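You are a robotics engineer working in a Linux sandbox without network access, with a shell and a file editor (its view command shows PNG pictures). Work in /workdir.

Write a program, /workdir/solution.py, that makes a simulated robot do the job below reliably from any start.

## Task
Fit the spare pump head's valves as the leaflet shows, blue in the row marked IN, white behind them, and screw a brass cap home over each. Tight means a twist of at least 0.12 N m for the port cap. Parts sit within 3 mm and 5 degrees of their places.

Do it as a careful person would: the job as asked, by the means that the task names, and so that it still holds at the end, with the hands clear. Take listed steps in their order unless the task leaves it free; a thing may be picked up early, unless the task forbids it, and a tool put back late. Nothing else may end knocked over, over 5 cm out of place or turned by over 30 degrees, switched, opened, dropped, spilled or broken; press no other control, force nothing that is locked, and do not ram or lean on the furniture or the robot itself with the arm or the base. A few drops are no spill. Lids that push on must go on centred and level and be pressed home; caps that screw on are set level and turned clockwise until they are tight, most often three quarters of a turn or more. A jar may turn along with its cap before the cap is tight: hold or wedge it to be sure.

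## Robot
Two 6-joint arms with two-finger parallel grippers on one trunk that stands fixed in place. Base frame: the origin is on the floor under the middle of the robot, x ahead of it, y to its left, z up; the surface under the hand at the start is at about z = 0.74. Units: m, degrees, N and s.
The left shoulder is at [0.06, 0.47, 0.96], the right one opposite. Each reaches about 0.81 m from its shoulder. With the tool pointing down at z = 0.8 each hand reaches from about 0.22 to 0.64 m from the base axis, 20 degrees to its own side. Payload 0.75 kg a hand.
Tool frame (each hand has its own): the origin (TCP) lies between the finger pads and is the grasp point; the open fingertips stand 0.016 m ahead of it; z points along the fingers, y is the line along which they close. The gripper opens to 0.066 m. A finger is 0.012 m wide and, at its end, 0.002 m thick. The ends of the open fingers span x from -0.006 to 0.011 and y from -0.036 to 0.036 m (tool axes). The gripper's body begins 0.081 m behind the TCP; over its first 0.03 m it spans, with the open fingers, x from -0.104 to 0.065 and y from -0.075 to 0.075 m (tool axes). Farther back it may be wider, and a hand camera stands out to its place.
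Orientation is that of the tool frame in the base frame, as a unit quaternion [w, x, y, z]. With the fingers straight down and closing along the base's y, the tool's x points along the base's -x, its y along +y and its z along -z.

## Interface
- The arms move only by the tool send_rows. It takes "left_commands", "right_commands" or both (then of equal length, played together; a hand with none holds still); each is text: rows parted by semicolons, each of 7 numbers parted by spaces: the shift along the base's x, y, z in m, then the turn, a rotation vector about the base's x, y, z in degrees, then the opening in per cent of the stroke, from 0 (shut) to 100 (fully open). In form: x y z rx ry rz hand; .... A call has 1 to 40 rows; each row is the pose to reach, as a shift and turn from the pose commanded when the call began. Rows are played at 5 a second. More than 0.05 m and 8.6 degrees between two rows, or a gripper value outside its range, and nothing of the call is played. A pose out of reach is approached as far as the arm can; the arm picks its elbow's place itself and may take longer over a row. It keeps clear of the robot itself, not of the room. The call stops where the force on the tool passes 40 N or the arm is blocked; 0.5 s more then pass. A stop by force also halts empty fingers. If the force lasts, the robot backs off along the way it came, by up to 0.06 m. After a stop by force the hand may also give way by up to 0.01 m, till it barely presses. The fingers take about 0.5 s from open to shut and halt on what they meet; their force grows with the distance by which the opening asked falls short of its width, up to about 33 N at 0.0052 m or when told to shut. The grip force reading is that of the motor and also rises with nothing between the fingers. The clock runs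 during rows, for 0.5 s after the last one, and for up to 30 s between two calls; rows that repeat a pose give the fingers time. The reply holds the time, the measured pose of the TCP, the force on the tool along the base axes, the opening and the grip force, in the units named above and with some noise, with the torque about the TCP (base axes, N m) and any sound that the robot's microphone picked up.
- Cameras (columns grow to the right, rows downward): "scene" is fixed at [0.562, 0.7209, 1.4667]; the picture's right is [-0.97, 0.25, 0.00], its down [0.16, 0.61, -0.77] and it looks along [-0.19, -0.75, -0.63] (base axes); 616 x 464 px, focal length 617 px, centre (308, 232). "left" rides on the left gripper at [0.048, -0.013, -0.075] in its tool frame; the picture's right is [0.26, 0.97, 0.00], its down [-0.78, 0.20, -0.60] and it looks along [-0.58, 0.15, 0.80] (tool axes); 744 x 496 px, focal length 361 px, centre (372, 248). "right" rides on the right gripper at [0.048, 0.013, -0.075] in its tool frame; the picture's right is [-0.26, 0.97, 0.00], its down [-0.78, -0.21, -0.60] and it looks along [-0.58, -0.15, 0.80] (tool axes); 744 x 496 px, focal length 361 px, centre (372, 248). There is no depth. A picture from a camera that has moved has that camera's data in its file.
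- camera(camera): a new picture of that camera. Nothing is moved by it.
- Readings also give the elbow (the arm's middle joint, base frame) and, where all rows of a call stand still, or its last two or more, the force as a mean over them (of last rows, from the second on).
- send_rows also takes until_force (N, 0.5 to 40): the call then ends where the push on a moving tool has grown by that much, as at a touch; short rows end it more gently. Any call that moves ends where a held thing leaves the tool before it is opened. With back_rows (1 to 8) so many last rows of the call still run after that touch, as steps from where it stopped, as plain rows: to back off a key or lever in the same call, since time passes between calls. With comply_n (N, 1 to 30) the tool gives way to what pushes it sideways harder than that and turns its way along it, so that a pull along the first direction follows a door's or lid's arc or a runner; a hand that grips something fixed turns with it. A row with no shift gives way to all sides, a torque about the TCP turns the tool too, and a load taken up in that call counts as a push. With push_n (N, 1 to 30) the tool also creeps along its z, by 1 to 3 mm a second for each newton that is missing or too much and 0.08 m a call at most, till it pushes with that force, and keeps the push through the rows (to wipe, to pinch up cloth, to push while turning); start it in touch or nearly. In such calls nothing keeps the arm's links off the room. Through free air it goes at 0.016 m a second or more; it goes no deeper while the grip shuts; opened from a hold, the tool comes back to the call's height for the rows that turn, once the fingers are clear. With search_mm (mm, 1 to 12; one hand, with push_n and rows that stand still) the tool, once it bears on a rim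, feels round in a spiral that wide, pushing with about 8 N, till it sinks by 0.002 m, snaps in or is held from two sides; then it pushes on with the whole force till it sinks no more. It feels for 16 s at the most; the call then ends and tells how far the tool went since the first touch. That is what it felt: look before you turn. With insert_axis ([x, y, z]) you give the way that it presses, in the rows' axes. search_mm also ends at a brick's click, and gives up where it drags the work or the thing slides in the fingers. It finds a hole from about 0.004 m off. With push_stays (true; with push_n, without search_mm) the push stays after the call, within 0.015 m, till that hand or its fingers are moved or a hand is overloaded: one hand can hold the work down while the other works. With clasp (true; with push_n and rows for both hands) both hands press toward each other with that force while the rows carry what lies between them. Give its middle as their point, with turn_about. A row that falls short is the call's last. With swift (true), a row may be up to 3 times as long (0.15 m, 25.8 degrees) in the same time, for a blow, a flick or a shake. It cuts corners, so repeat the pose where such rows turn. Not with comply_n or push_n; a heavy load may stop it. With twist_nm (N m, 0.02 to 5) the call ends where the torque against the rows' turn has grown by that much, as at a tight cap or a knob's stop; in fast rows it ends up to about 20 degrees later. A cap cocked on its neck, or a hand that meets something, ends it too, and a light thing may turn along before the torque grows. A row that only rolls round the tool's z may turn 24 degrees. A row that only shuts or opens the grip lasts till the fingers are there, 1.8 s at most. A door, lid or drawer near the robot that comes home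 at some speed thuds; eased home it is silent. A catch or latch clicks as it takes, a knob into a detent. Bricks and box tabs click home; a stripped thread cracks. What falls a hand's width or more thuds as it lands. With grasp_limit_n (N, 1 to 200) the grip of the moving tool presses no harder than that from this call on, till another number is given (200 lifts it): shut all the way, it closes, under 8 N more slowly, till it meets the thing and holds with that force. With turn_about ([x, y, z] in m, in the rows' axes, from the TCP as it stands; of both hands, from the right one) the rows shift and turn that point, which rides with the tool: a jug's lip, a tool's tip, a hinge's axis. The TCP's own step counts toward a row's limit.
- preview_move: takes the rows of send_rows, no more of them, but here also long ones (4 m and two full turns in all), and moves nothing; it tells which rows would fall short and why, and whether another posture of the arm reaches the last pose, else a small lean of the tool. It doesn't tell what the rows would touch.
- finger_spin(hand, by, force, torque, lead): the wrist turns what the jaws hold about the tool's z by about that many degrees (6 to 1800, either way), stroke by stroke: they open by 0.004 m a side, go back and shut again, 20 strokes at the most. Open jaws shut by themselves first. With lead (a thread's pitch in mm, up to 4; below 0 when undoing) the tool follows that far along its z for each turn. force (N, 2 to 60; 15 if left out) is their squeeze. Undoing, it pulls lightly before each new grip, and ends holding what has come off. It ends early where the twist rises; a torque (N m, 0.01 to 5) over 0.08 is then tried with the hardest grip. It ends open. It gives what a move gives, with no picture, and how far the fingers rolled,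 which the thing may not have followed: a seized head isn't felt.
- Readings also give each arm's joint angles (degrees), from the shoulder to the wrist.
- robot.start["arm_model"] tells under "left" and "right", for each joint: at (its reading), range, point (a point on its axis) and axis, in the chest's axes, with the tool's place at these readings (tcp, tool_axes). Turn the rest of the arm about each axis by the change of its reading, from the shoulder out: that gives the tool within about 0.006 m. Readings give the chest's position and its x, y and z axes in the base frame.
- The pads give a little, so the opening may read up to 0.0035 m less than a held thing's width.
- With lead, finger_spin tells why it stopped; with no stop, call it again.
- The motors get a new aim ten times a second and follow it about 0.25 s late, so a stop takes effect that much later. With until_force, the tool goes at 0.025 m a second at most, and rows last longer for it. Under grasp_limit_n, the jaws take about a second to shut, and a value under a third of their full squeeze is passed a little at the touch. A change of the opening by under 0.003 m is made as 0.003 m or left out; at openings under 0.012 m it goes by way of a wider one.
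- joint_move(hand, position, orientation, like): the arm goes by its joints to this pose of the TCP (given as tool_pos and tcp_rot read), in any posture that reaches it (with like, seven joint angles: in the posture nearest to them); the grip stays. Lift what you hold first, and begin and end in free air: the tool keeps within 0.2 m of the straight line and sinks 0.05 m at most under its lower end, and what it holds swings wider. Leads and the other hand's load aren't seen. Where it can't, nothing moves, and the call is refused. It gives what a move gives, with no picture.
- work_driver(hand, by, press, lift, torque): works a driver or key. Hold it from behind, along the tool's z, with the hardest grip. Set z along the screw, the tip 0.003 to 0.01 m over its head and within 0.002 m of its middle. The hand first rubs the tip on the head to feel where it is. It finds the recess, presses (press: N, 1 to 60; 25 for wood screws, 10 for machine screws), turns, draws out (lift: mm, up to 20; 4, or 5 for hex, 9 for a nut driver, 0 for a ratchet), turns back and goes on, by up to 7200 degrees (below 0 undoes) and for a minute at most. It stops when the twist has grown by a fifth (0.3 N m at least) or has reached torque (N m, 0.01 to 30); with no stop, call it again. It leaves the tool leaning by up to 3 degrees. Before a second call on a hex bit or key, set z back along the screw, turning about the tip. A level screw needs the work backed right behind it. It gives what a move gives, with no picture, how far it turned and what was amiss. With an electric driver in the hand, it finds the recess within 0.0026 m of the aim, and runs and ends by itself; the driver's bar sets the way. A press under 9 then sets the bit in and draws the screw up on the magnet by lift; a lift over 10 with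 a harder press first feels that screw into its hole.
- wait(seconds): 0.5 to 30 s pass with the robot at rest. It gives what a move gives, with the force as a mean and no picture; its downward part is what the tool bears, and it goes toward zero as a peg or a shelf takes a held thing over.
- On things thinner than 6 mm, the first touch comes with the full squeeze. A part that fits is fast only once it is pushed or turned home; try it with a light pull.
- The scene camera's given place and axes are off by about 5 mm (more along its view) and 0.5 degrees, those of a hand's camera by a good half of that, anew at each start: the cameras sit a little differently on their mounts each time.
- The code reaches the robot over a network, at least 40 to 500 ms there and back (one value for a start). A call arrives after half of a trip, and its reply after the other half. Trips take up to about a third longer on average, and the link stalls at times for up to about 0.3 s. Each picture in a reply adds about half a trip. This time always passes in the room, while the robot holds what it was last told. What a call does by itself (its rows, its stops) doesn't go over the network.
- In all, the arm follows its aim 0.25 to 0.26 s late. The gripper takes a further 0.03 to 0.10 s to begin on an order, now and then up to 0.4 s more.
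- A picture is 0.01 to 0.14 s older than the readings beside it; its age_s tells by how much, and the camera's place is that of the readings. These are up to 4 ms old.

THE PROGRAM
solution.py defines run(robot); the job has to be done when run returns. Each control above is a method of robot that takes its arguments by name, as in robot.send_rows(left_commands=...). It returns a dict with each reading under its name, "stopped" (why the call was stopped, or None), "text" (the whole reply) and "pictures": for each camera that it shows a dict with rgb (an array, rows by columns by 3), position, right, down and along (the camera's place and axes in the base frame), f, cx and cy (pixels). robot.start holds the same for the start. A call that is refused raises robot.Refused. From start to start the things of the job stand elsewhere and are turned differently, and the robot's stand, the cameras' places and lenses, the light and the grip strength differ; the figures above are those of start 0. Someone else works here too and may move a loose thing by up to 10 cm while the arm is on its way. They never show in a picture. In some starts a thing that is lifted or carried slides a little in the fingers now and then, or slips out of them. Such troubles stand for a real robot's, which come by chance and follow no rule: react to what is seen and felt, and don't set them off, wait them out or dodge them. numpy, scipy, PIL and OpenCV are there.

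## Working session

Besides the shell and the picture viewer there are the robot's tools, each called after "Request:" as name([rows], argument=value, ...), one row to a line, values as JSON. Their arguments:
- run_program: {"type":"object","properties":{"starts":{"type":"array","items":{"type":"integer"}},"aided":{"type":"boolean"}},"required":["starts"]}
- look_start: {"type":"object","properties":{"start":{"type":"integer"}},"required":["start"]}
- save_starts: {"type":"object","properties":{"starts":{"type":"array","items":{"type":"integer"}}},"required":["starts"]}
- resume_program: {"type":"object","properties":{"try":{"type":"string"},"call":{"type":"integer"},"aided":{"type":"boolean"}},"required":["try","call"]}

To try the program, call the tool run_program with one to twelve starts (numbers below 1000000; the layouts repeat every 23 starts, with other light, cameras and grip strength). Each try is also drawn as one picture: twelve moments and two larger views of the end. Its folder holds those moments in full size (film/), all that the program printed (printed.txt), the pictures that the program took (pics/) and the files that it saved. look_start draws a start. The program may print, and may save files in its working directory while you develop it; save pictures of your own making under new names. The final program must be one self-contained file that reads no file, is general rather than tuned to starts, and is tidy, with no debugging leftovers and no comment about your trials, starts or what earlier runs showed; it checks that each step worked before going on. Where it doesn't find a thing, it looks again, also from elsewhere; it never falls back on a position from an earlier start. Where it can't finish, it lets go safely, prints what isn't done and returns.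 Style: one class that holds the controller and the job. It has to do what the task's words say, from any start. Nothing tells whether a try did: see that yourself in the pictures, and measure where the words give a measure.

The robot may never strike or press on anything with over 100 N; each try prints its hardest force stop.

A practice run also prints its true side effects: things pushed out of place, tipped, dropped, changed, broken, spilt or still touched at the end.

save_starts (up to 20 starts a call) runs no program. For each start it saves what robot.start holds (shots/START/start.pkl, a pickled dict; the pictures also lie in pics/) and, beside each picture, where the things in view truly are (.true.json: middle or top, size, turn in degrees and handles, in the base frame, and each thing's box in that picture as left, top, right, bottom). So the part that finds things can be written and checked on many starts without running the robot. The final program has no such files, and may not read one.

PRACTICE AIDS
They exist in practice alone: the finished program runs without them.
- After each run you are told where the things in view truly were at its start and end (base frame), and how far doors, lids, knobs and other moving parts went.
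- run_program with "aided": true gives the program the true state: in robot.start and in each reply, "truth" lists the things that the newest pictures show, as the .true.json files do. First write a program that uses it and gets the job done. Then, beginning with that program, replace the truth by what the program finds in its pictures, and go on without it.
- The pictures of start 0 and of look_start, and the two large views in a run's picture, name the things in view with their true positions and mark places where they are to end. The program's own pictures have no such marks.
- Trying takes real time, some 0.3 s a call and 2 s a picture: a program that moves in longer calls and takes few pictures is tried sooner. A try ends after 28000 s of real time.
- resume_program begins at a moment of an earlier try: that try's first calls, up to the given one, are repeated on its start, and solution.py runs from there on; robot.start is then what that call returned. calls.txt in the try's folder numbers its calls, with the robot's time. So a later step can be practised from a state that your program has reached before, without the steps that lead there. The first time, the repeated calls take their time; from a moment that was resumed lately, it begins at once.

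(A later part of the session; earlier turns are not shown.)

View /workdir/runs/015_start18/film.png

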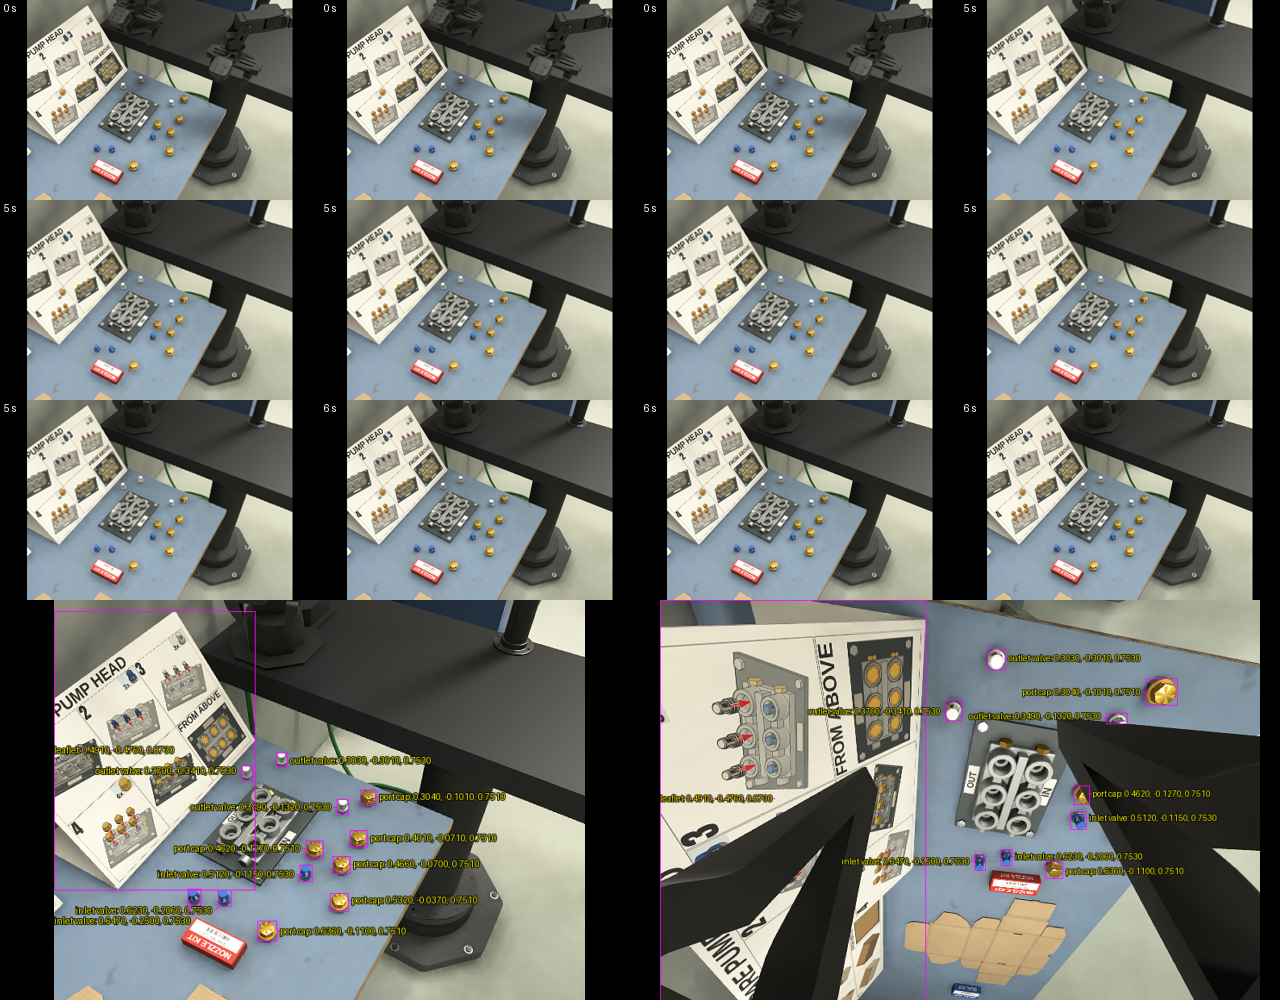

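```bash
cd /workdir; ls dev runs; cat dev/vis.py
```

```text
dev:
__pycache__
a1.py
a2.py
c1.py
c2.py
c3.py
c4.py
c5.py
cal1.py
cal2.pkl
cal2.py
cal3.pkl
cal3.py
cal4.py
ctl.py
dbg.py
exp.py
f1.py
f2.py
g1.py
heads.pkl
j1.py
kin.py
l1.py
lib.py
m.py
mont.py
poses5.pkl
t1.py
truth.py
vis.py
z.py

runs:
002_start1
004_start0
005_start0
006_start0
006_start3
007_start0
008_start0
009_start0
010_start0
011_start0
012_start0
013_start0
013_start2
014_start2
015_start18
import itertools
from types import SimpleNamespace
import cv2
import numpy as np
from scipy import ndimage

MM = 0.001
PORTS = np.array([[x, y, 40] for y in (-25, 25) for x in (-48, 0, 48)]) * MM


def frame(turn=(0, 0, 0), shift=(0, 0, 0)):
    """4x4 transform from a rotation vector (radians) and a shift."""
    out = np.eye(4)
    out[:3, :3] = cv2.Rodrigues(np.array(turn, float))[0]
    out[:3, 3] = shift
    return out


def nudge(x):
    return frame(x[:3], x[3:6])


def twist_of(pose):
    """Inverse of nudge."""
    r = pose[:3, :3]
    axis = np.array([r[2, 1] - r[1, 2], r[0, 2] - r[2, 0], r[1, 0] - r[0, 1]]) / 2
    sine, cosine = np.linalg.norm(axis), (np.trace(r) - 1) / 2
    if cosine < -0.99:
        return np.r_[cv2.Rodrigues(r)[0].ravel(), pose[:3, 3]]
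    return np.r_[axis * np.arctan2(sine, cosine) / max(sine, 1e-12), pose[:3, 3]]


def inv(pose):
    out = np.eye(4)
    out[:3, :3] = pose[:3, :3].T
    out[:3, 3] = -pose[:3, :3].T @ pose[:3, 3]
    return out


def apply(pose, points):
    return np.asarray(points) @ pose[:3, :3].T + pose[:3, 3]


def make_view(picture):
    rgb = picture["rgb"].astype(np.float32)
    pose = np.eye(4)
    pose[:3] = np.array([picture[k] for k in ("right", "down", "along", "position")]).T
    return SimpleNamespace(rgb=rgb, log=np.log(cv2.GaussianBlur(rgb, (0, 0), 0.7) + 25), pose=pose, f=picture["f"],
                           centre=np.array([picture["cx"], picture["cy"]]) - 0.5,
                           hidden=np.zeros(rgb.shape[:2], np.uint8), oriented=None)


def project(view, points):
    return points[..., :2] / np.maximum(points[..., 2:], 1e-3) * view.f + view.centre


def sample(image, uv):
    uv = uv.astype(np.float32)
    return cv2.remap(image, uv[..., 0], uv[..., 1], cv2.INTER_LINEAR, borderMode=cv2.BORDER_REPLICATE)


def circle(radius, z, count=40, centre=(0, 0)):
    """Edge samples as rows of point and tangent, anticlockwise from above."""
    a = np.arange(count) * 2 * np.pi / count
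    return np.c_[centre[0] + radius * np.cos(a), centre[1] + radius * np.sin(a), np.full(count, z),
                 -np.sin(a), np.cos(a), np.zeros(count)]


def segment(a, b, count):
    a, b = np.array(a, float), np.array(b, float)
    along = np.linspace(0.08, 0.92, count)[:, None]
    return np.c_[a + (b - a) * along, np.tile((b - a) / np.linalg.norm(b - a), (count, 1))]


def polygon(corners, count):
    return np.vstack([segment(a, b, count) for a, b in zip(corners, np.roll(corners, -1, 0))])


def facing(edges, eye):
    """How far the eye lies outside each sample of an anticlockwise, level outline."""
    return (eye[0] - edges[:, 0]) * edges[:, 4] - (eye[1] - edges[:, 1]) * edges[:, 3]


def behind(edges, eye, centre, radius, low, high):
    """Which samples an upright cylinder hides from the eye."""
    start, way = edges[:, :3], eye - edges[:, :3]
    rise = np.where(np.abs(way[:, 2]) < 1e-9, 1e-9, way[:, 2])
    first, last = np.sort([(low - start[:, 2]) / rise, (high - start[:, 2]) / rise], axis=0)
    first, last = np.maximum(first, 0), np.minimum(last, 1)
    offset = np.asarray(centre)[:2] - start[:, :2]
    nearest = np.clip((offset * way[:, :2]).sum(1) / ((way[:, :2] ** 2).sum(1) + 1e-12), first, last)
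    return (last > first) & (np.linalg.norm(way[:, :2] * nearest[:, None] - offset, axis=1) < radius)


def rectangle(x, y0, y1, z):
    return np.array([[-x, y0, z], [x, y0, z], [x, y1, z], [-x, y1, z]]) * MM


def head_outline(eye, capped=()):
    """The pump head's edges that an eye at this place of the head's frame can see."""
    rims = [circle(18 * MM, port[2], 44, port) for port in PORTS]
    rims += [circle(12.5 * MM, port[2], 36, port) for i, port in enumerate(PORTS) if i not in capped]
    plate = polygon(rectangle(97, -69, 69, 8), 20)
    low = np.vstack([plate[facing(plate, eye) < 0], polygon(rectangle(25, -66, -50, 8), 9),
                     polygon(rectangle(25, 50, 66, 8), 9)])
    for x, y in itertools.product((-0.06, -0.03, 0, 0.03, 0.06), (-0.025, 0.025)):
        low = low[~behind(low, eye, (x, y), 0.025, 0.009, 0.038)]
    edges = np.vstack(rims + [low])
    for i in capped:
        edges = edges[~behind(edges, eye, PORTS[i], 15.5 * MM, 0.0405, 0.054)]
    return edges


def near_side(eye, radius, z, count):
    edges = circle(radius * MM, z * MM, count)
    return edges[facing(edges, eye) > 0]


def flanks(eye, radius, low, high, count):
    """The two upright lines that bound a cylinder as the eye sees it."""
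    towards, half = np.arctan2(eye[1], eye[0]), np.arccos(min(1, radius * MM / np.hypot(*eye[:2])))
    feet = [radius * np.array([np.cos(towards + turn), np.sin(towards + turn)]) for turn in (-half, half)]
    return np.vstack([segment(np.r_[foot, low] * MM, np.r_[foot, high] * MM, count) for foot in feet])


def cap_outline(eye):
    """A cap's visible edges in its own frame: origin under the stub, x through a corner of the hexagon."""
    angle, flat = np.arange(12) * np.pi / 6, np.arange(12) % 2
    radius = np.where(flat, 11, 12.7) * MM
    crown = np.c_[radius * np.cos(angle), radius * np.sin(angle), np.where(flat, 22, 21) * MM]
    front = (crown[1::2, :2] * (eye[:2] - crown[1::2, :2])).sum(1) > 0
    corners = [segment([*crown[2 * i, :2], 10 * MM], crown[2 * i], 7) for i in range(6) if front[i] or front[i - 1]]
    flange = circle(15 * MM, 9 * MM, 64)
    stub = np.vstack([near_side(eye, 12.2, 2.5, 40)])
    return np.vstack([polygon(crown, 4), *corners, flange[~behind(flange, eye, (0, 0), 12.5 * MM, 0.010, 0.022)],
                      near_side(eye, 14.7, 7.2, 48), stub[~behind(stub, eye, (0, 0), 15.3 * MM, 0.007, 0.009)]])


def valve_outline(eye):
    """A valve's visible edges in its own frame: origin under the base."""
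    ring = circle(10 * MM, 9.4 * MM, 48)
    lower = np.vstack([ring, near_side(eye, 7.4, 9.8, 24), near_side(eye, 9.9, 6.6, 32), near_side(eye, 9.6, 3, 32),
                       flanks(eye, 7.4, 11, 24, 6), flanks(eye, 10, 4, 9, 3)])
    return np.vstack([circle(7.45 * MM, 24.9 * MM, 48), near_side(eye, 6.3, 26, 24),
                      lower[~behind(lower, eye, (0, 0), 7.3 * MM, 0.010, 0.026)]])


def in_picture(view, edges, pose):
    """Points (camera frame), pixels and picture normals of the samples that the view shows."""
    points = apply(pose, edges[:, :3])
    uv = project(view, points)
    height, width = view.hidden.shape
    keep = np.flatnonzero((points[:, 2] > 0.012) & (uv > 3).all(1) & (uv < [width - 4, height - 4]).all(1))
    keep = keep[view.hidden[uv[keep, 1].astype(int), uv[keep, 0].astype(int)] == 0]
    tangent = project(view, points[keep] + 1e-5 * edges[keep, 3:6] @ pose[:3, :3].T) - uv[keep]
    tangent /= np.linalg.norm(tangent, axis=1, keepdims=True) + 1e-12
    return edges[keep], points[keep], uv[keep], np.c_[tangent[:, 1], -tangent[:, 0]]


def edge_peaks(view, uv, normal, reach):
    """Offsets along the normals at which the picture has an edge, with strengths from 0 to 1."""
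    steps = np.arange(-reach - 1, reach + 1.01, 0.5)
    line = uv[:, None] + normal[:, None] * steps[:, None]
    side = normal[:, None, ::-1] * [1, -1]
    profile = sum(sample(view.log, line + side * k) for k in (-2, -1, 0, 1, 2)) / 5
    slope = np.sqrt(((profile[:, 2:] - profile[:, :-2]) ** 2).mean(2))
    left, mid, right = slope[:, :-2], slope[:, 1:-1], slope[:, 2:]
    peak = (mid > left) & (mid >= right)
    offset = steps[2:-2] + np.where(peak, 0.25 * (left - right) / np.minimum(left - 2 * mid + right, -1e-9), 0)
    return offset, peak * mid ** 2 / (mid ** 2 + 0.04 ** 2)


def fit_outline(view, outline, guess, spread, start=None, blurs=(2.5, 2, 1.5, 1, 0.8, 0.8)):
    """Refine a thing's pose in the camera frame on the picture's edges.

    spread holds the guess's standard deviations: turns, then shifts, in the thing's frame.
    """
    pose = guess if start is None else start
    prior = np.diag(1 / np.square(spread))
    for blur in blurs:
        edges, points, uv, normal = in_picture(view, outline(inv(pose)[:3, 3]), pose)
        if len(edges) < 12:
            return SimpleNamespace(pose=guess, score=0, share=0, count=0, info=prior * 0)
        pull = np.c_[normal, -(normal * points[:, :2]).sum(1) / points[:, 2]] * view.f / points[:, 2:] @ pose[:3, :3]
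        jacobian = np.c_[np.cross(edges[:, :3], pull), pull]
        offset, strength = edge_peaks(view, uv, normal, np.ceil(2.5 * blur))
        home, step = twist_of(inv(pose) @ guess), np.zeros(6)
        for _ in range(6):
            weight = strength * np.exp(-0.5 * ((offset - (jacobian @ step)[:, None]) / blur) ** 2)
            total = weight.sum(1)
            miss, trust = (weight * offset).sum(1) / (total + 1e-9), total / (total + 0.3)
            info = jacobian.T @ (jacobian * trust[:, None]) / (2 * blur) ** 2
            step = np.linalg.solve(info + prior, jacobian.T @ (trust * miss) / (2 * blur) ** 2 + prior @ home)
        pose = pose @ nudge(step)
    hits = weight.max(1)
    home = twist_of(inv(pose) @ guess)
    return SimpleNamespace(pose=pose, score=hits.sum() - 0.25 * len(hits) - 0.5 * home @ prior @ home,
                           share=hits.mean(), count=len(hits), info=info)


def oriented_edges(grey, blur=1.0):
    """Twelve maps of edge strength, one for each direction of the normal."""
    grey = cv2.GaussianBlur(grey, (0, 0), blur)
    gx, gy = cv2.Sobel(grey, -1, 1, 0) / 8, cv2.Sobel(grey, -1, 0, 1) / 8
    power = gx * gx + gy * gy + 1e-9
    maps = []
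    for angle in np.arange(12) * np.pi / 12:
        match = (gx * np.float32(np.cos(angle)) + gy * np.float32(np.sin(angle))) ** 2 / power
        match = np.square(np.square(match)) * power / (power + 0.015 ** 2)
        match = cv2.GaussianBlur(cv2.dilate(match, np.ones((3, 3))), (0, 0), 1.0)
        maps.append(match - cv2.blur(match, (25, 25)))
    return np.array(maps)


def direction_bin(normal):
    return np.round(np.arctan2(normal[:, 1], normal[:, 0]) * 12 / np.pi).astype(int) % 12


def find_head(view, camera, table):
    """Search a whole picture for the six rims. Returns the best fit and its pose in the camera's parent frame."""
    cell = 1.5 * MM
    x, y = np.meshgrid(np.arange(0.1, 0.9, cell), np.arange(-0.65, 0.65, cell))
    uv = project(view, apply(inv(camera), np.dstack([x, y, np.full(x.shape, table + PORTS[0, 2])])))
    top = sample(view.log.mean(2), uv)
    rho = np.hypot(*np.mgrid[-15:16, -15:16]) * cell
    rim, bore, around = (rho > 0.013) & (rho < 0.0175), rho < 0.0115, (rho > 0.019) & (rho < 0.0225)
    mean = lambda image, mask: cv2.filter2D(image, -1, (mask / mask.sum()).astype(np.float32))
    level = mean(top, rim)
    rough = np.sqrt(np.maximum(mean(top * top, rim) - level ** 2, 0))
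    ring = np.clip(np.minimum(level - mean(top, bore), level - mean(top, around) + 0.1) / (rough + 0.1), 0, 2)
    ring = cv2.dilate(ring * ((uv > 0) & (uv < view.hidden.shape[::-1])).all(2), np.ones((3, 3)))
    found = []
    for yaw in np.radians(np.arange(0, 180, 3)):
        shifts = np.round(apply(frame((0, 0, yaw)), PORTS)[:, :2] / cell).astype(int)
        total = sum(np.roll(ring, (-dy, -dx), (0, 1)) for dx, dy in shifts)
        at = np.unravel_index(total.argmax(), total.shape)
        found.append((total[at], yaw, x[at], y[at]))
    fits = []
    for _, yaw, px, py in sorted(found, reverse=True)[:5]:
        guess = inv(camera) @ frame((0, 0, yaw), (px, py, table))
        fits.append(fit_outline(view, head_outline, guess, [0.02, 0.02, 0.05, 0.005, 0.005, 0.008]))
    return max(fits, key=lambda fit: fit.score)


def search_outline(view, outline, guess, spread, reach, tries=3):
    """Like fit_outline, but first slides the outline over the picture by up to reach pixels."""
    _, points, uv, normal = in_picture(view, outline(inv(guess)[:3, 3]), guess)
    if len(uv) < 12:
        return fit_outline(view, outline, guess, spread)
    low = np.floor(uv.min(0)).astype(int) - reach - 14
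    size = np.ceil(uv.max(0)).astype(int) + reach + 15 - low
    grid = np.dstack(np.meshgrid(np.arange(size[0]), np.arange(size[1]))) + low
    maps = oriented_edges(sample(view.log.mean(2), grid)) * (sample(view.hidden, grid) == 0)
    votes = sum(maps[k, v - reach:v + reach + 1, u - reach:u + reach + 1]
                for k, (u, v) in zip(direction_bin(normal), np.round(uv - low).astype(int)))
    peaks = np.argwhere(votes == ndimage.maximum_filter(votes, 5))
    peaks = peaks[np.argsort(-votes[tuple(peaks.T)])[:tries], ::-1] - reach
    metres = np.median(points[:, 2]) / view.f
    starts = [guess] + [frame(shift=np.r_[peak * metres, 0]) @ guess for peak in peaks if np.abs(peak).max() > 2]
    return max((fit_outline(view, outline, guess, spread, start) for start in starts), key=lambda fit: fit.score)


def finger_outline(width):
    """Silhouette edges of both fingers in the tool's frame."""
    lines = [([-1.8, -0.13, 15.5], [7.85, -0.13, 15.5], 10), ([-1.8, -0.13, 15.5], [-16.2, 3.8, -25], 24),
             ([7.85, 2.47, 15.5], [14.1, 15.4, -15], 24)]
    place = lambda p, side: (np.array(p) * MM + [0, width / 2, 0]) * [1, side, 1]
    return np.vstack([segment(place(a, side), place(b, side), n) for a, b, n in lines for side in (-1, 1)])


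def hide_fingers(view, mount, width):
    """Mark the part of a hand camera's picture that the fingers cover."""
    hull = np.array([[-1.8, -0.1, 15.5], [7.85, -0.1, 15.5], [7.85, 2.5, 15.5], [-29, 7.4, -61], [17.5, 22.5, -32],
                     [27, 5, -45], [31, 5, -58], [31, 25, -58], [27, 25, -45], [-20, 40, -61]]) * MM
    for side in (-1, 1):
        uv = project(view, apply(inv(mount), (hull + [0, width / 2, 0]) * [1, side, 1]))
        cv2.fillConvexPoly(view.hidden, cv2.convexHull(np.round(uv).astype(np.int32)), 1)
    view.hidden = cv2.dilate(view.hidden, np.ones((9, 9)))
```

```bash
cd /workdir; cat dev/ctl.py; cat dev/exp.py
```

```text
from vis import *

JOINTS = [0, 1, 3, 4, 5, 6]
STROKE = 0.066
DOWN = np.diag([-1.0, 1, -1, 1])
MOUNT = np.array([[0.2561, -0.7757, -0.5767, 0.0482], [0.9667, 0.2055, 0.1528, -0.01274],
                  [0, -0.5966, 0.8026, -0.0746], [0, 0, 0, 1]])
RAD = np.pi / 180
LEARN = [0.15, 0.3, 0.15, 0.08, 0.1, 0.08]


def tool_pose(point, heading, tilt, pinch=(0, 0, 0)):
    """The tool leaning towards a heading (degrees), jaws level, with its own point pinch at point."""
    return frame((0, 0, heading * RAD), point) @ frame((0, -tilt * RAD, 0)) @ DOWN @ frame(shift=-np.array(pinch))


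def raised(pose, height):
    return frame(shift=(0, 0, height)) @ pose


def between(a, b, share):
    turn = twist_of(inv(a) @ b)[:3]
    out = a @ frame(turn * share)
    out[:3, 3] += (b[:3, 3] - a[:3, 3]) * share
    return out


def line(a, b, pace=0.025, swing=6):
    change = twist_of(inv(a) @ b)
    count = int(max(np.linalg.norm(change[3:]) / pace, np.linalg.norm(change[:3]) / (swing * RAD))) + 1
    return [between(a, b, (i + 1) / count) for i in range(count)]


class Ctl:
    def __init__(self, robot):
        self.robot = robot
        self.reply = robot.start
        self.head = None
        self.capped = set()
        self.arms = {name: self.make_arm(name) for name in ("left", "right")}
        for arm in self.arms.values():
            self.read(arm)
            arm.aim = arm.reading

    # ---- arm model

    def make_arm(self, name):
        start = self.robot.start
        model = start["arm_model"][name]
        chest = np.eye(4)
        chest[:3] = np.vstack([start["chest axes"], start["chest position"]]).T
        tool = np.eye(4)
        tool[:3] = np.vstack([model["tool_axes"], model["tcp"]]).T
        axes = np.array(model["axis"])[JOINTS] @ chest[:3, :3].T
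        side = 1 if name == "left" else -1
        mount = np.diag([1, side, 1, 1]) @ MOUNT @ np.diag([side, 1, 1, 1])
        points = apply(chest, np.array(model["point"])[JOINTS])
        spread = np.r_[np.array([0.7, 1, 1, 2, 2, 3]) * RAD, np.array([1.5, 2, 6, 6]) * RAD, [0.2 * RAD] * 3, [0.001] * 3,
                       0.012, 0.012, 0.003, 1.0 * RAD, [0.1 * RAD] * 3, [0.0004] * 3]
        return SimpleNamespace(
            name=name, side=side, zero=np.radians(model["at"])[JOINTS], limits=np.radians(model["range"])[JOINTS],
            axes=axes / np.linalg.norm(axes, axis=1, keepdims=True), points=points, shoulder=points[1],
            tool=nudge(twist_of(chest @ tool)), mount=nudge(twist_of(mount)), errors=np.zeros(26),
            doubt=np.diag(spread ** 2), spread=spread, opening=STROKE, slack=np.zeros((2, 6)), held=None, sightings=0)

    @staticmethod
    def chain(arm, q):
        """The tool's pose at these joint angles, with the joints' axes and a point on each."""
        pose, axes, points = np.eye(4), [], []
        for axis, point, angle in zip(arm.axes, arm.points, q - arm.zero):
            axes.append(pose[:3, :3] @ axis)
            points.append(pose[:3, :3] @ point + pose[:3, 3])
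            joint = frame(axis * angle)
            joint[:3, 3] = point - joint[:3, :3] @ point
            pose = pose @ joint
        return pose @ arm.tool, np.array(axes), np.array(points)

    def levers(self, arm, q):
        """The lever of the hand's weight about each joint."""
        pose, axes, points = self.chain(arm, q)
        arms = apply(pose, [0, 0, -0.1]) - points
        return arms[:, 0] * axes[:, 1] - arms[:, 1] * axes[:, 0]

    def jacobian(self, arm, q):
        """The tool's turn and shift in its own axes for each joint."""
        pose, axes, points = self.chain(arm, q)
        return np.hstack([axes @ pose[:3, :3], np.cross(axes, pose[:3, 3] - points) @ pose[:3, :3]]).T

    def true_pose(self, arm, q=None, errors=None):
        """Where the tool truly is in the pump head's frame when the motors read q."""
        q = arm.q if q is None else q
        e = arm.errors if errors is None else errors
        bent = q + e[:6] + np.r_[0, e[6:10], 0] * self.levers(arm, q)
        head = self.head @ frame((0, 0, e[19]), e[16:19])
        return inv(head) @ self.chain(arm, bent)[0] @ nudge(e[10:16] + e[20:26])

    def solve(self, arm, pose, q):
        """The motor readings near q that put the tool truly at a pose, or None."""
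        for _ in range(25):
            miss = twist_of(inv(self.true_pose(arm, q)) @ pose)
            if np.abs(miss).max() < 2e-5:
                return q
            jacobian = self.jacobian(arm, q + arm.errors[:6])
            step = np.linalg.solve(jacobian.T @ jacobian + 1e-6 * np.eye(6), jacobian.T @ miss)
            q = q + step / max(1, np.abs(step).max() / 0.3)
        return None

    def read(self, arm):
        get = lambda key: np.array(self.reply[f"{arm.name}_{key}"], float)
        w, *vector = get("tcp_rot")
        arm.reading = frame(np.array(vector) * 2 * np.arctan2(np.linalg.norm(vector), w) / np.linalg.norm(vector),
                            get("tool_pos"))
        q = np.radians(get("joint angles"))[JOINTS]
        weight = np.array([0.5 / 0.03 / RAD] * 3 + [1 / 0.00006] * 3)
        jacobian = self.jacobian(arm, q) * weight[:, None]
        miss = twist_of(inv(self.chain(arm, q)[0]) @ arm.reading) * weight
        arm.q = q + np.linalg.solve(jacobian.T @ jacobian + np.eye(6) / (0.03 * RAD) ** 2, jacobian.T @ miss)
        arm.width = float(get("grip_width"))

    # ---- motion

    def lead(self, arm, q, way):
        """How far a joint's aim has to lie beyond it to move it one way (way = 1 or -1) or hold it (0)."""
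        lever = self.levers(arm, q)
        sag = np.array([0, 2.65, 1.15, 0, 1.0, 0]) * lever
        band = np.array([0.16, 0.45, 0.25, 0.12, 0.27, 0.2]) + np.array([0, 1.37, 0.35, 0, 0, 0]) * np.abs(lever)
        learnt = arm.slack.mean(0) + way * (arm.slack[1] - arm.slack[0]) / 2
        return (way * band - sag) * RAD + learnt

    def send(self, arm, aims, openings, **options):
        """Play commanded poses. Returns why the robot stopped, or None."""
        rows, last = [], arm.aim
        for aim, opening in zip(aims, openings):
            rows += [(pose, opening) for pose in line(last, aim, 0.045, 8)]
            last = aim
        while rows:
            batch, rows = rows[:40], rows[40:]
            text = ";".join(" ".join(f"{v:.5f}" for v in (
                *(pose[:3, 3] - arm.aim[:3, 3]), *twist_of(pose @ inv(arm.aim))[:3] / RAD, 100 * opening / STROKE))
                for pose, opening in batch)
            self.reply = self.robot.send_rows(**{f"{arm.name}_commands": text}, **options)
            self.read(arm)
            arm.aim, arm.opening = batch[-1]
            if self.reply["stopped"]:
                arm.aim = arm.reading
                return self.reply["stopped"]
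            if "out of reach" in self.reply["text"]:
                print("SHORT", [l for l in self.reply["text"].split("\n") if "reach" in l])
                raise RuntimeError("short")
        return None

    def follow(self, arm, poses, opening=None, learn=True, **options):
        """Take the tool through true poses, leading each joint by its friction and sag."""
        q, aims, way, travel = arm.q, [], np.zeros(6), np.zeros(6)
        for pose in poses:
            goal = self.solve(arm, pose, q)
            if goal is None:
                raise RuntimeError("a pose is out of reach")
            turn = np.where(np.abs(goal - q) > 0.02 * RAD, np.sign(goal - q), 0)
            travel = np.where(turn * travel < 0, 0, travel) + goal - q
            q, way = goal, turn
            aims.append(self.chain(arm, q + self.lead(arm, q, way))[0])
        aims += [aims[-1]] * 3 + [self.chain(arm, q + self.lead(arm, q, np.zeros(6)))[0]]
        stop = self.send(arm, aims, [arm.opening if opening is None else opening] * len(aims), **options)
        if learn and not stop:
            for j in np.flatnonzero(way):
                arm.slack[int(way[j] > 0), j] += LEARN[j] * np.clip(q[j] - arm.q[j], -0.5 * RAD, 0.5 * RAD)
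        self.last = (way, (arm.q - q) / RAD)
        return stop

    def move(self, arm, pose, pace=0.025, **options):
        return self.follow(arm, line(self.true_pose(arm), pose, pace), **options)

    def settle(self, arm, pose, across=0.0008, upright=0.0015, tries=8):
        """Move to a pose, again and again until the tool rests close enough to it."""
        for _ in range(tries):
            self.move(arm, pose)
            miss = self.true_pose(arm)[:3, 3] - pose[:3, 3]
            if np.hypot(*miss[:2]) < across and abs(miss[2]) < upright:
                break
        print('  settle', _ + 1, miss * 1000)

    def grip(self, arm, opening, **options):
        self.send(arm, [arm.aim] * 2, [opening] * 2, **options)

    def jump(self, arm, pose):
        """Go by the joints to a pose of the base frame, which also makes the commanded pose known."""
        turn = twist_of(pose)[:3]
        angle = np.linalg.norm(turn)
        self.reply = self.robot.joint_move(
            hand=arm.name, position=pose[:3, 3].tolist(), like=self.reply[f"{arm.name}_joint angles"],
            orientation=[float(np.cos(angle / 2)), *(turn / angle * np.sin(angle / 2)).tolist()])
        self.read(arm)
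        arm.aim = arm.reading if self.reply["stopped"] else pose

    # ---- looking

    def look(self, arm):
        view = make_view(self.robot.camera(camera=arm.name)["pictures"][arm.name])
        hide_fingers(view, arm.mount, arm.width)
        return view

    def fit_mount(self, arm, view):
        """Find how the hand's camera sits from the fingers' outline."""
        edges = finger_outline(arm.width)
        fit = search_outline(view, lambda eye: edges, inv(arm.mount), [0.15 * RAD] * 3 + [0.003] * 3, 36, 5)
        fit = fit_outline(view, lambda eye: edges, inv(arm.mount), [0.15 * RAD] * 3 + [0.003] * 3, fit.pose, (3, 2, 1, 1))
        if fit.share > 0.6:
            arm.mount = inv(fit.pose)
        return fit

    def sight_head(self, arm, view):
        """Measure the head in a hand camera's picture and correct the arm's model by it."""
        arm.errors[20:] = 0
        arm.doubt[20:], arm.doubt[:, 20:] = 0, 0
        arm.doubt[20:, 20:] = np.diag(arm.spread[20:] ** 2)
        seen = lambda errors: inv(self.true_pose(arm, errors=errors) @ arm.mount)
        guess = seen(arm.errors)
        slope = np.array([twist_of(inv(guess) @ seen(arm.errors + e * 1e-5)) for e in np.eye(26)]).T / 1e-5
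        spread = 2 * np.sqrt(np.diag(slope @ arm.doubt @ slope.T)) + ([0.2 * RAD] * 3 + [0.001] * 3)
        outline = lambda eye: head_outline(eye, self.capped)
        if arm.sightings == 0:
            fit = find_head(view, self.head @ inv(guess), self.head[2, 3])
            if (inv(guess) @ fit.pose)[0, 0] < 0:
                fit.pose = fit.pose @ frame((0, 0, np.pi))
            fit = fit_outline(view, outline, fit.pose, spread)
        else:
            fit = search_outline(view, outline, guess, spread, 16)
        if fit.share < 0.5 or fit.count < 60:
            return fit
        noise = np.linalg.inv(fit.info + np.eye(6)) + np.diag([0.03 * RAD] * 3 + [0.0001] * 3) ** 2
        gain = arm.doubt @ slope.T @ np.linalg.inv(slope @ arm.doubt @ slope.T + noise)
        change = np.zeros(26)
        for _ in range(3):
            change = gain @ (twist_of(inv(seen(arm.errors + change)) @ fit.pose) + slope @ change)
        fit.jump = twist_of(self.true_pose(arm) @ inv(self.true_pose(arm, errors=arm.errors + change)))
        fit.tool = twist_of(inv(self.true_pose(arm)) @ self.true_pose(arm, errors=arm.errors + change))
        arm.errors += change
        arm.doubt -= gain @ slope @ arm.doubt
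        arm.sightings += 1
        return fit
from ctl import *; from dbg import *
TIP=np.array([3,0,15.5])*MM
class Exp(Ctl):
    n=0
    def begin(c):
        robot=c.robot
        for a in c.arms.values(): c.fit_mount(a,make_view(robot.start['pictures'][a.name]))
        for n in ('right','left'):
            a=c.arms[n]; c.jump(a,tool_pose([.28,.33*a.side,1.05],-25*a.side,0))
        v=make_view(robot.camera(camera='scene')['pictures']['scene']); f=find_head(v,v.pose,.74); T=v.pose@f.pose
        yaw=np.arctan2(T[1,0],T[0,0]); yaw+=np.pi*(np.sin(yaw)>0)
        c.head=frame((0,0,yaw),(T[0,3],T[1,3],.74))
        a=c.arms['left']
        for p,h,t in (((0,-80,240),90,15),((0,-40,140),90,25),((0,0,100),60,30)):
            c.move(a,tool_pose(np.array(p)*MM,h,t)); c.see(a)
    def see(c,a,tag=''):
        v=c.look(a); f=c.sight_head(a,v); print('  sight',tag,'%.2f %d'%(f.share,f.count),six(f.tool) if hasattr(f,'tool') else None); v.headfit=f
        return v
    def heading(c,a,p):
        d=p[:2]-apply(inv(c.head),a.shoulder)[:2]; return np.degrees(np.arctan2(d[1],d[0]))
    def truths(c,name): return [apply(inv(c.head),t['centre'])*[1,1,0] for t in c.robot.start['truth'] if t['name']==name]
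    def save(c,v,items,tag):
        c.n+=1; overlay(v,items,'o%02d_%s.png'%(c.n,tag))
        pickle.dump((v.rgb.astype('u1'),v.pose,v.f,v.centre,v.hidden,c.true_pose(c.arms['left']),c.arms['left'].mount,c.arms['left'].width),open('o%02d_%s.pkl'%(c.n,tag),'wb'))
    def fit_part(c,a,v,outline,pose,spread,reach,yaws=(0,),tag=''):
        cam=c.true_pose(a)@a.mount
        f=max((search_outline(v,outline,inv(cam)@pose@frame((0,0,y*RAD)),spread,reach) for y in yaws),key=lambda f:f.score)
        print('  part',tag,'%.2f %d'%(f.share,f.count),six(twist_of(cam@f.pose))); c.save(v,[(outline,f.pose)]+([(head_outline,v.headfit.pose)] if hasattr(v,'headfit') else []),tag)
        return cam@f.pose
    def state(c,a,tag):
        r=c.reply; print(tag,'t %.0f'%r['t'],'tip',apply(c.true_pose(a),TIP)*1000,'w %.1f'%(a.width*1000),r[a.name+'_finger_force'],r[a.name+'_contact_force'],r[a.name+'_ft_torque'],r['stopped'],[l for l in r['text'].split('\n') if not l.startswith(('left','right','chest','t:'))])
def yaw_of(T): return np.degrees(np.arctan2(T[1,0],T[0,0]))
def flat(T): return frame((0,0,yaw_of(T)*RAD),T[:3,3])
class Counting:
    def __init__(s,robot,n=0): s._r=robot; s.n=n; s.start=robot.start; s.Refused=robot.Refused
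    def __getattr__(s,k):
        f=getattr(s._r,k)
        def g(**kw): s.n+=1; return f(**kw)
        return g
def checkpoint(c,tag,extra=None):
    d={k:v for k,v in c.__dict__.items() if k!='robot'}; pickle.dump((d,c.robot.n,extra),open('ck_%s.pkl'%tag,'wb')); print('CHECKPOINT',tag,'call',c.robot.n)
def restore(cls,robot,path):
    d,n,extra=pickle.load(open('/workdir/runs/'+path,'rb')); c=cls.__new__(cls); c.__dict__.update(d); c.robot=Counting(robot,n); return c,extra
def about(P,deg): return frame((0,0,deg*RAD),P)@frame(shift=-np.array(P))
up=np.array([0,0,1.])*MM
def nearest(c,a,L): return min(L,key=lambda p:np.linalg.norm(p-[0,-.07,0]))
```

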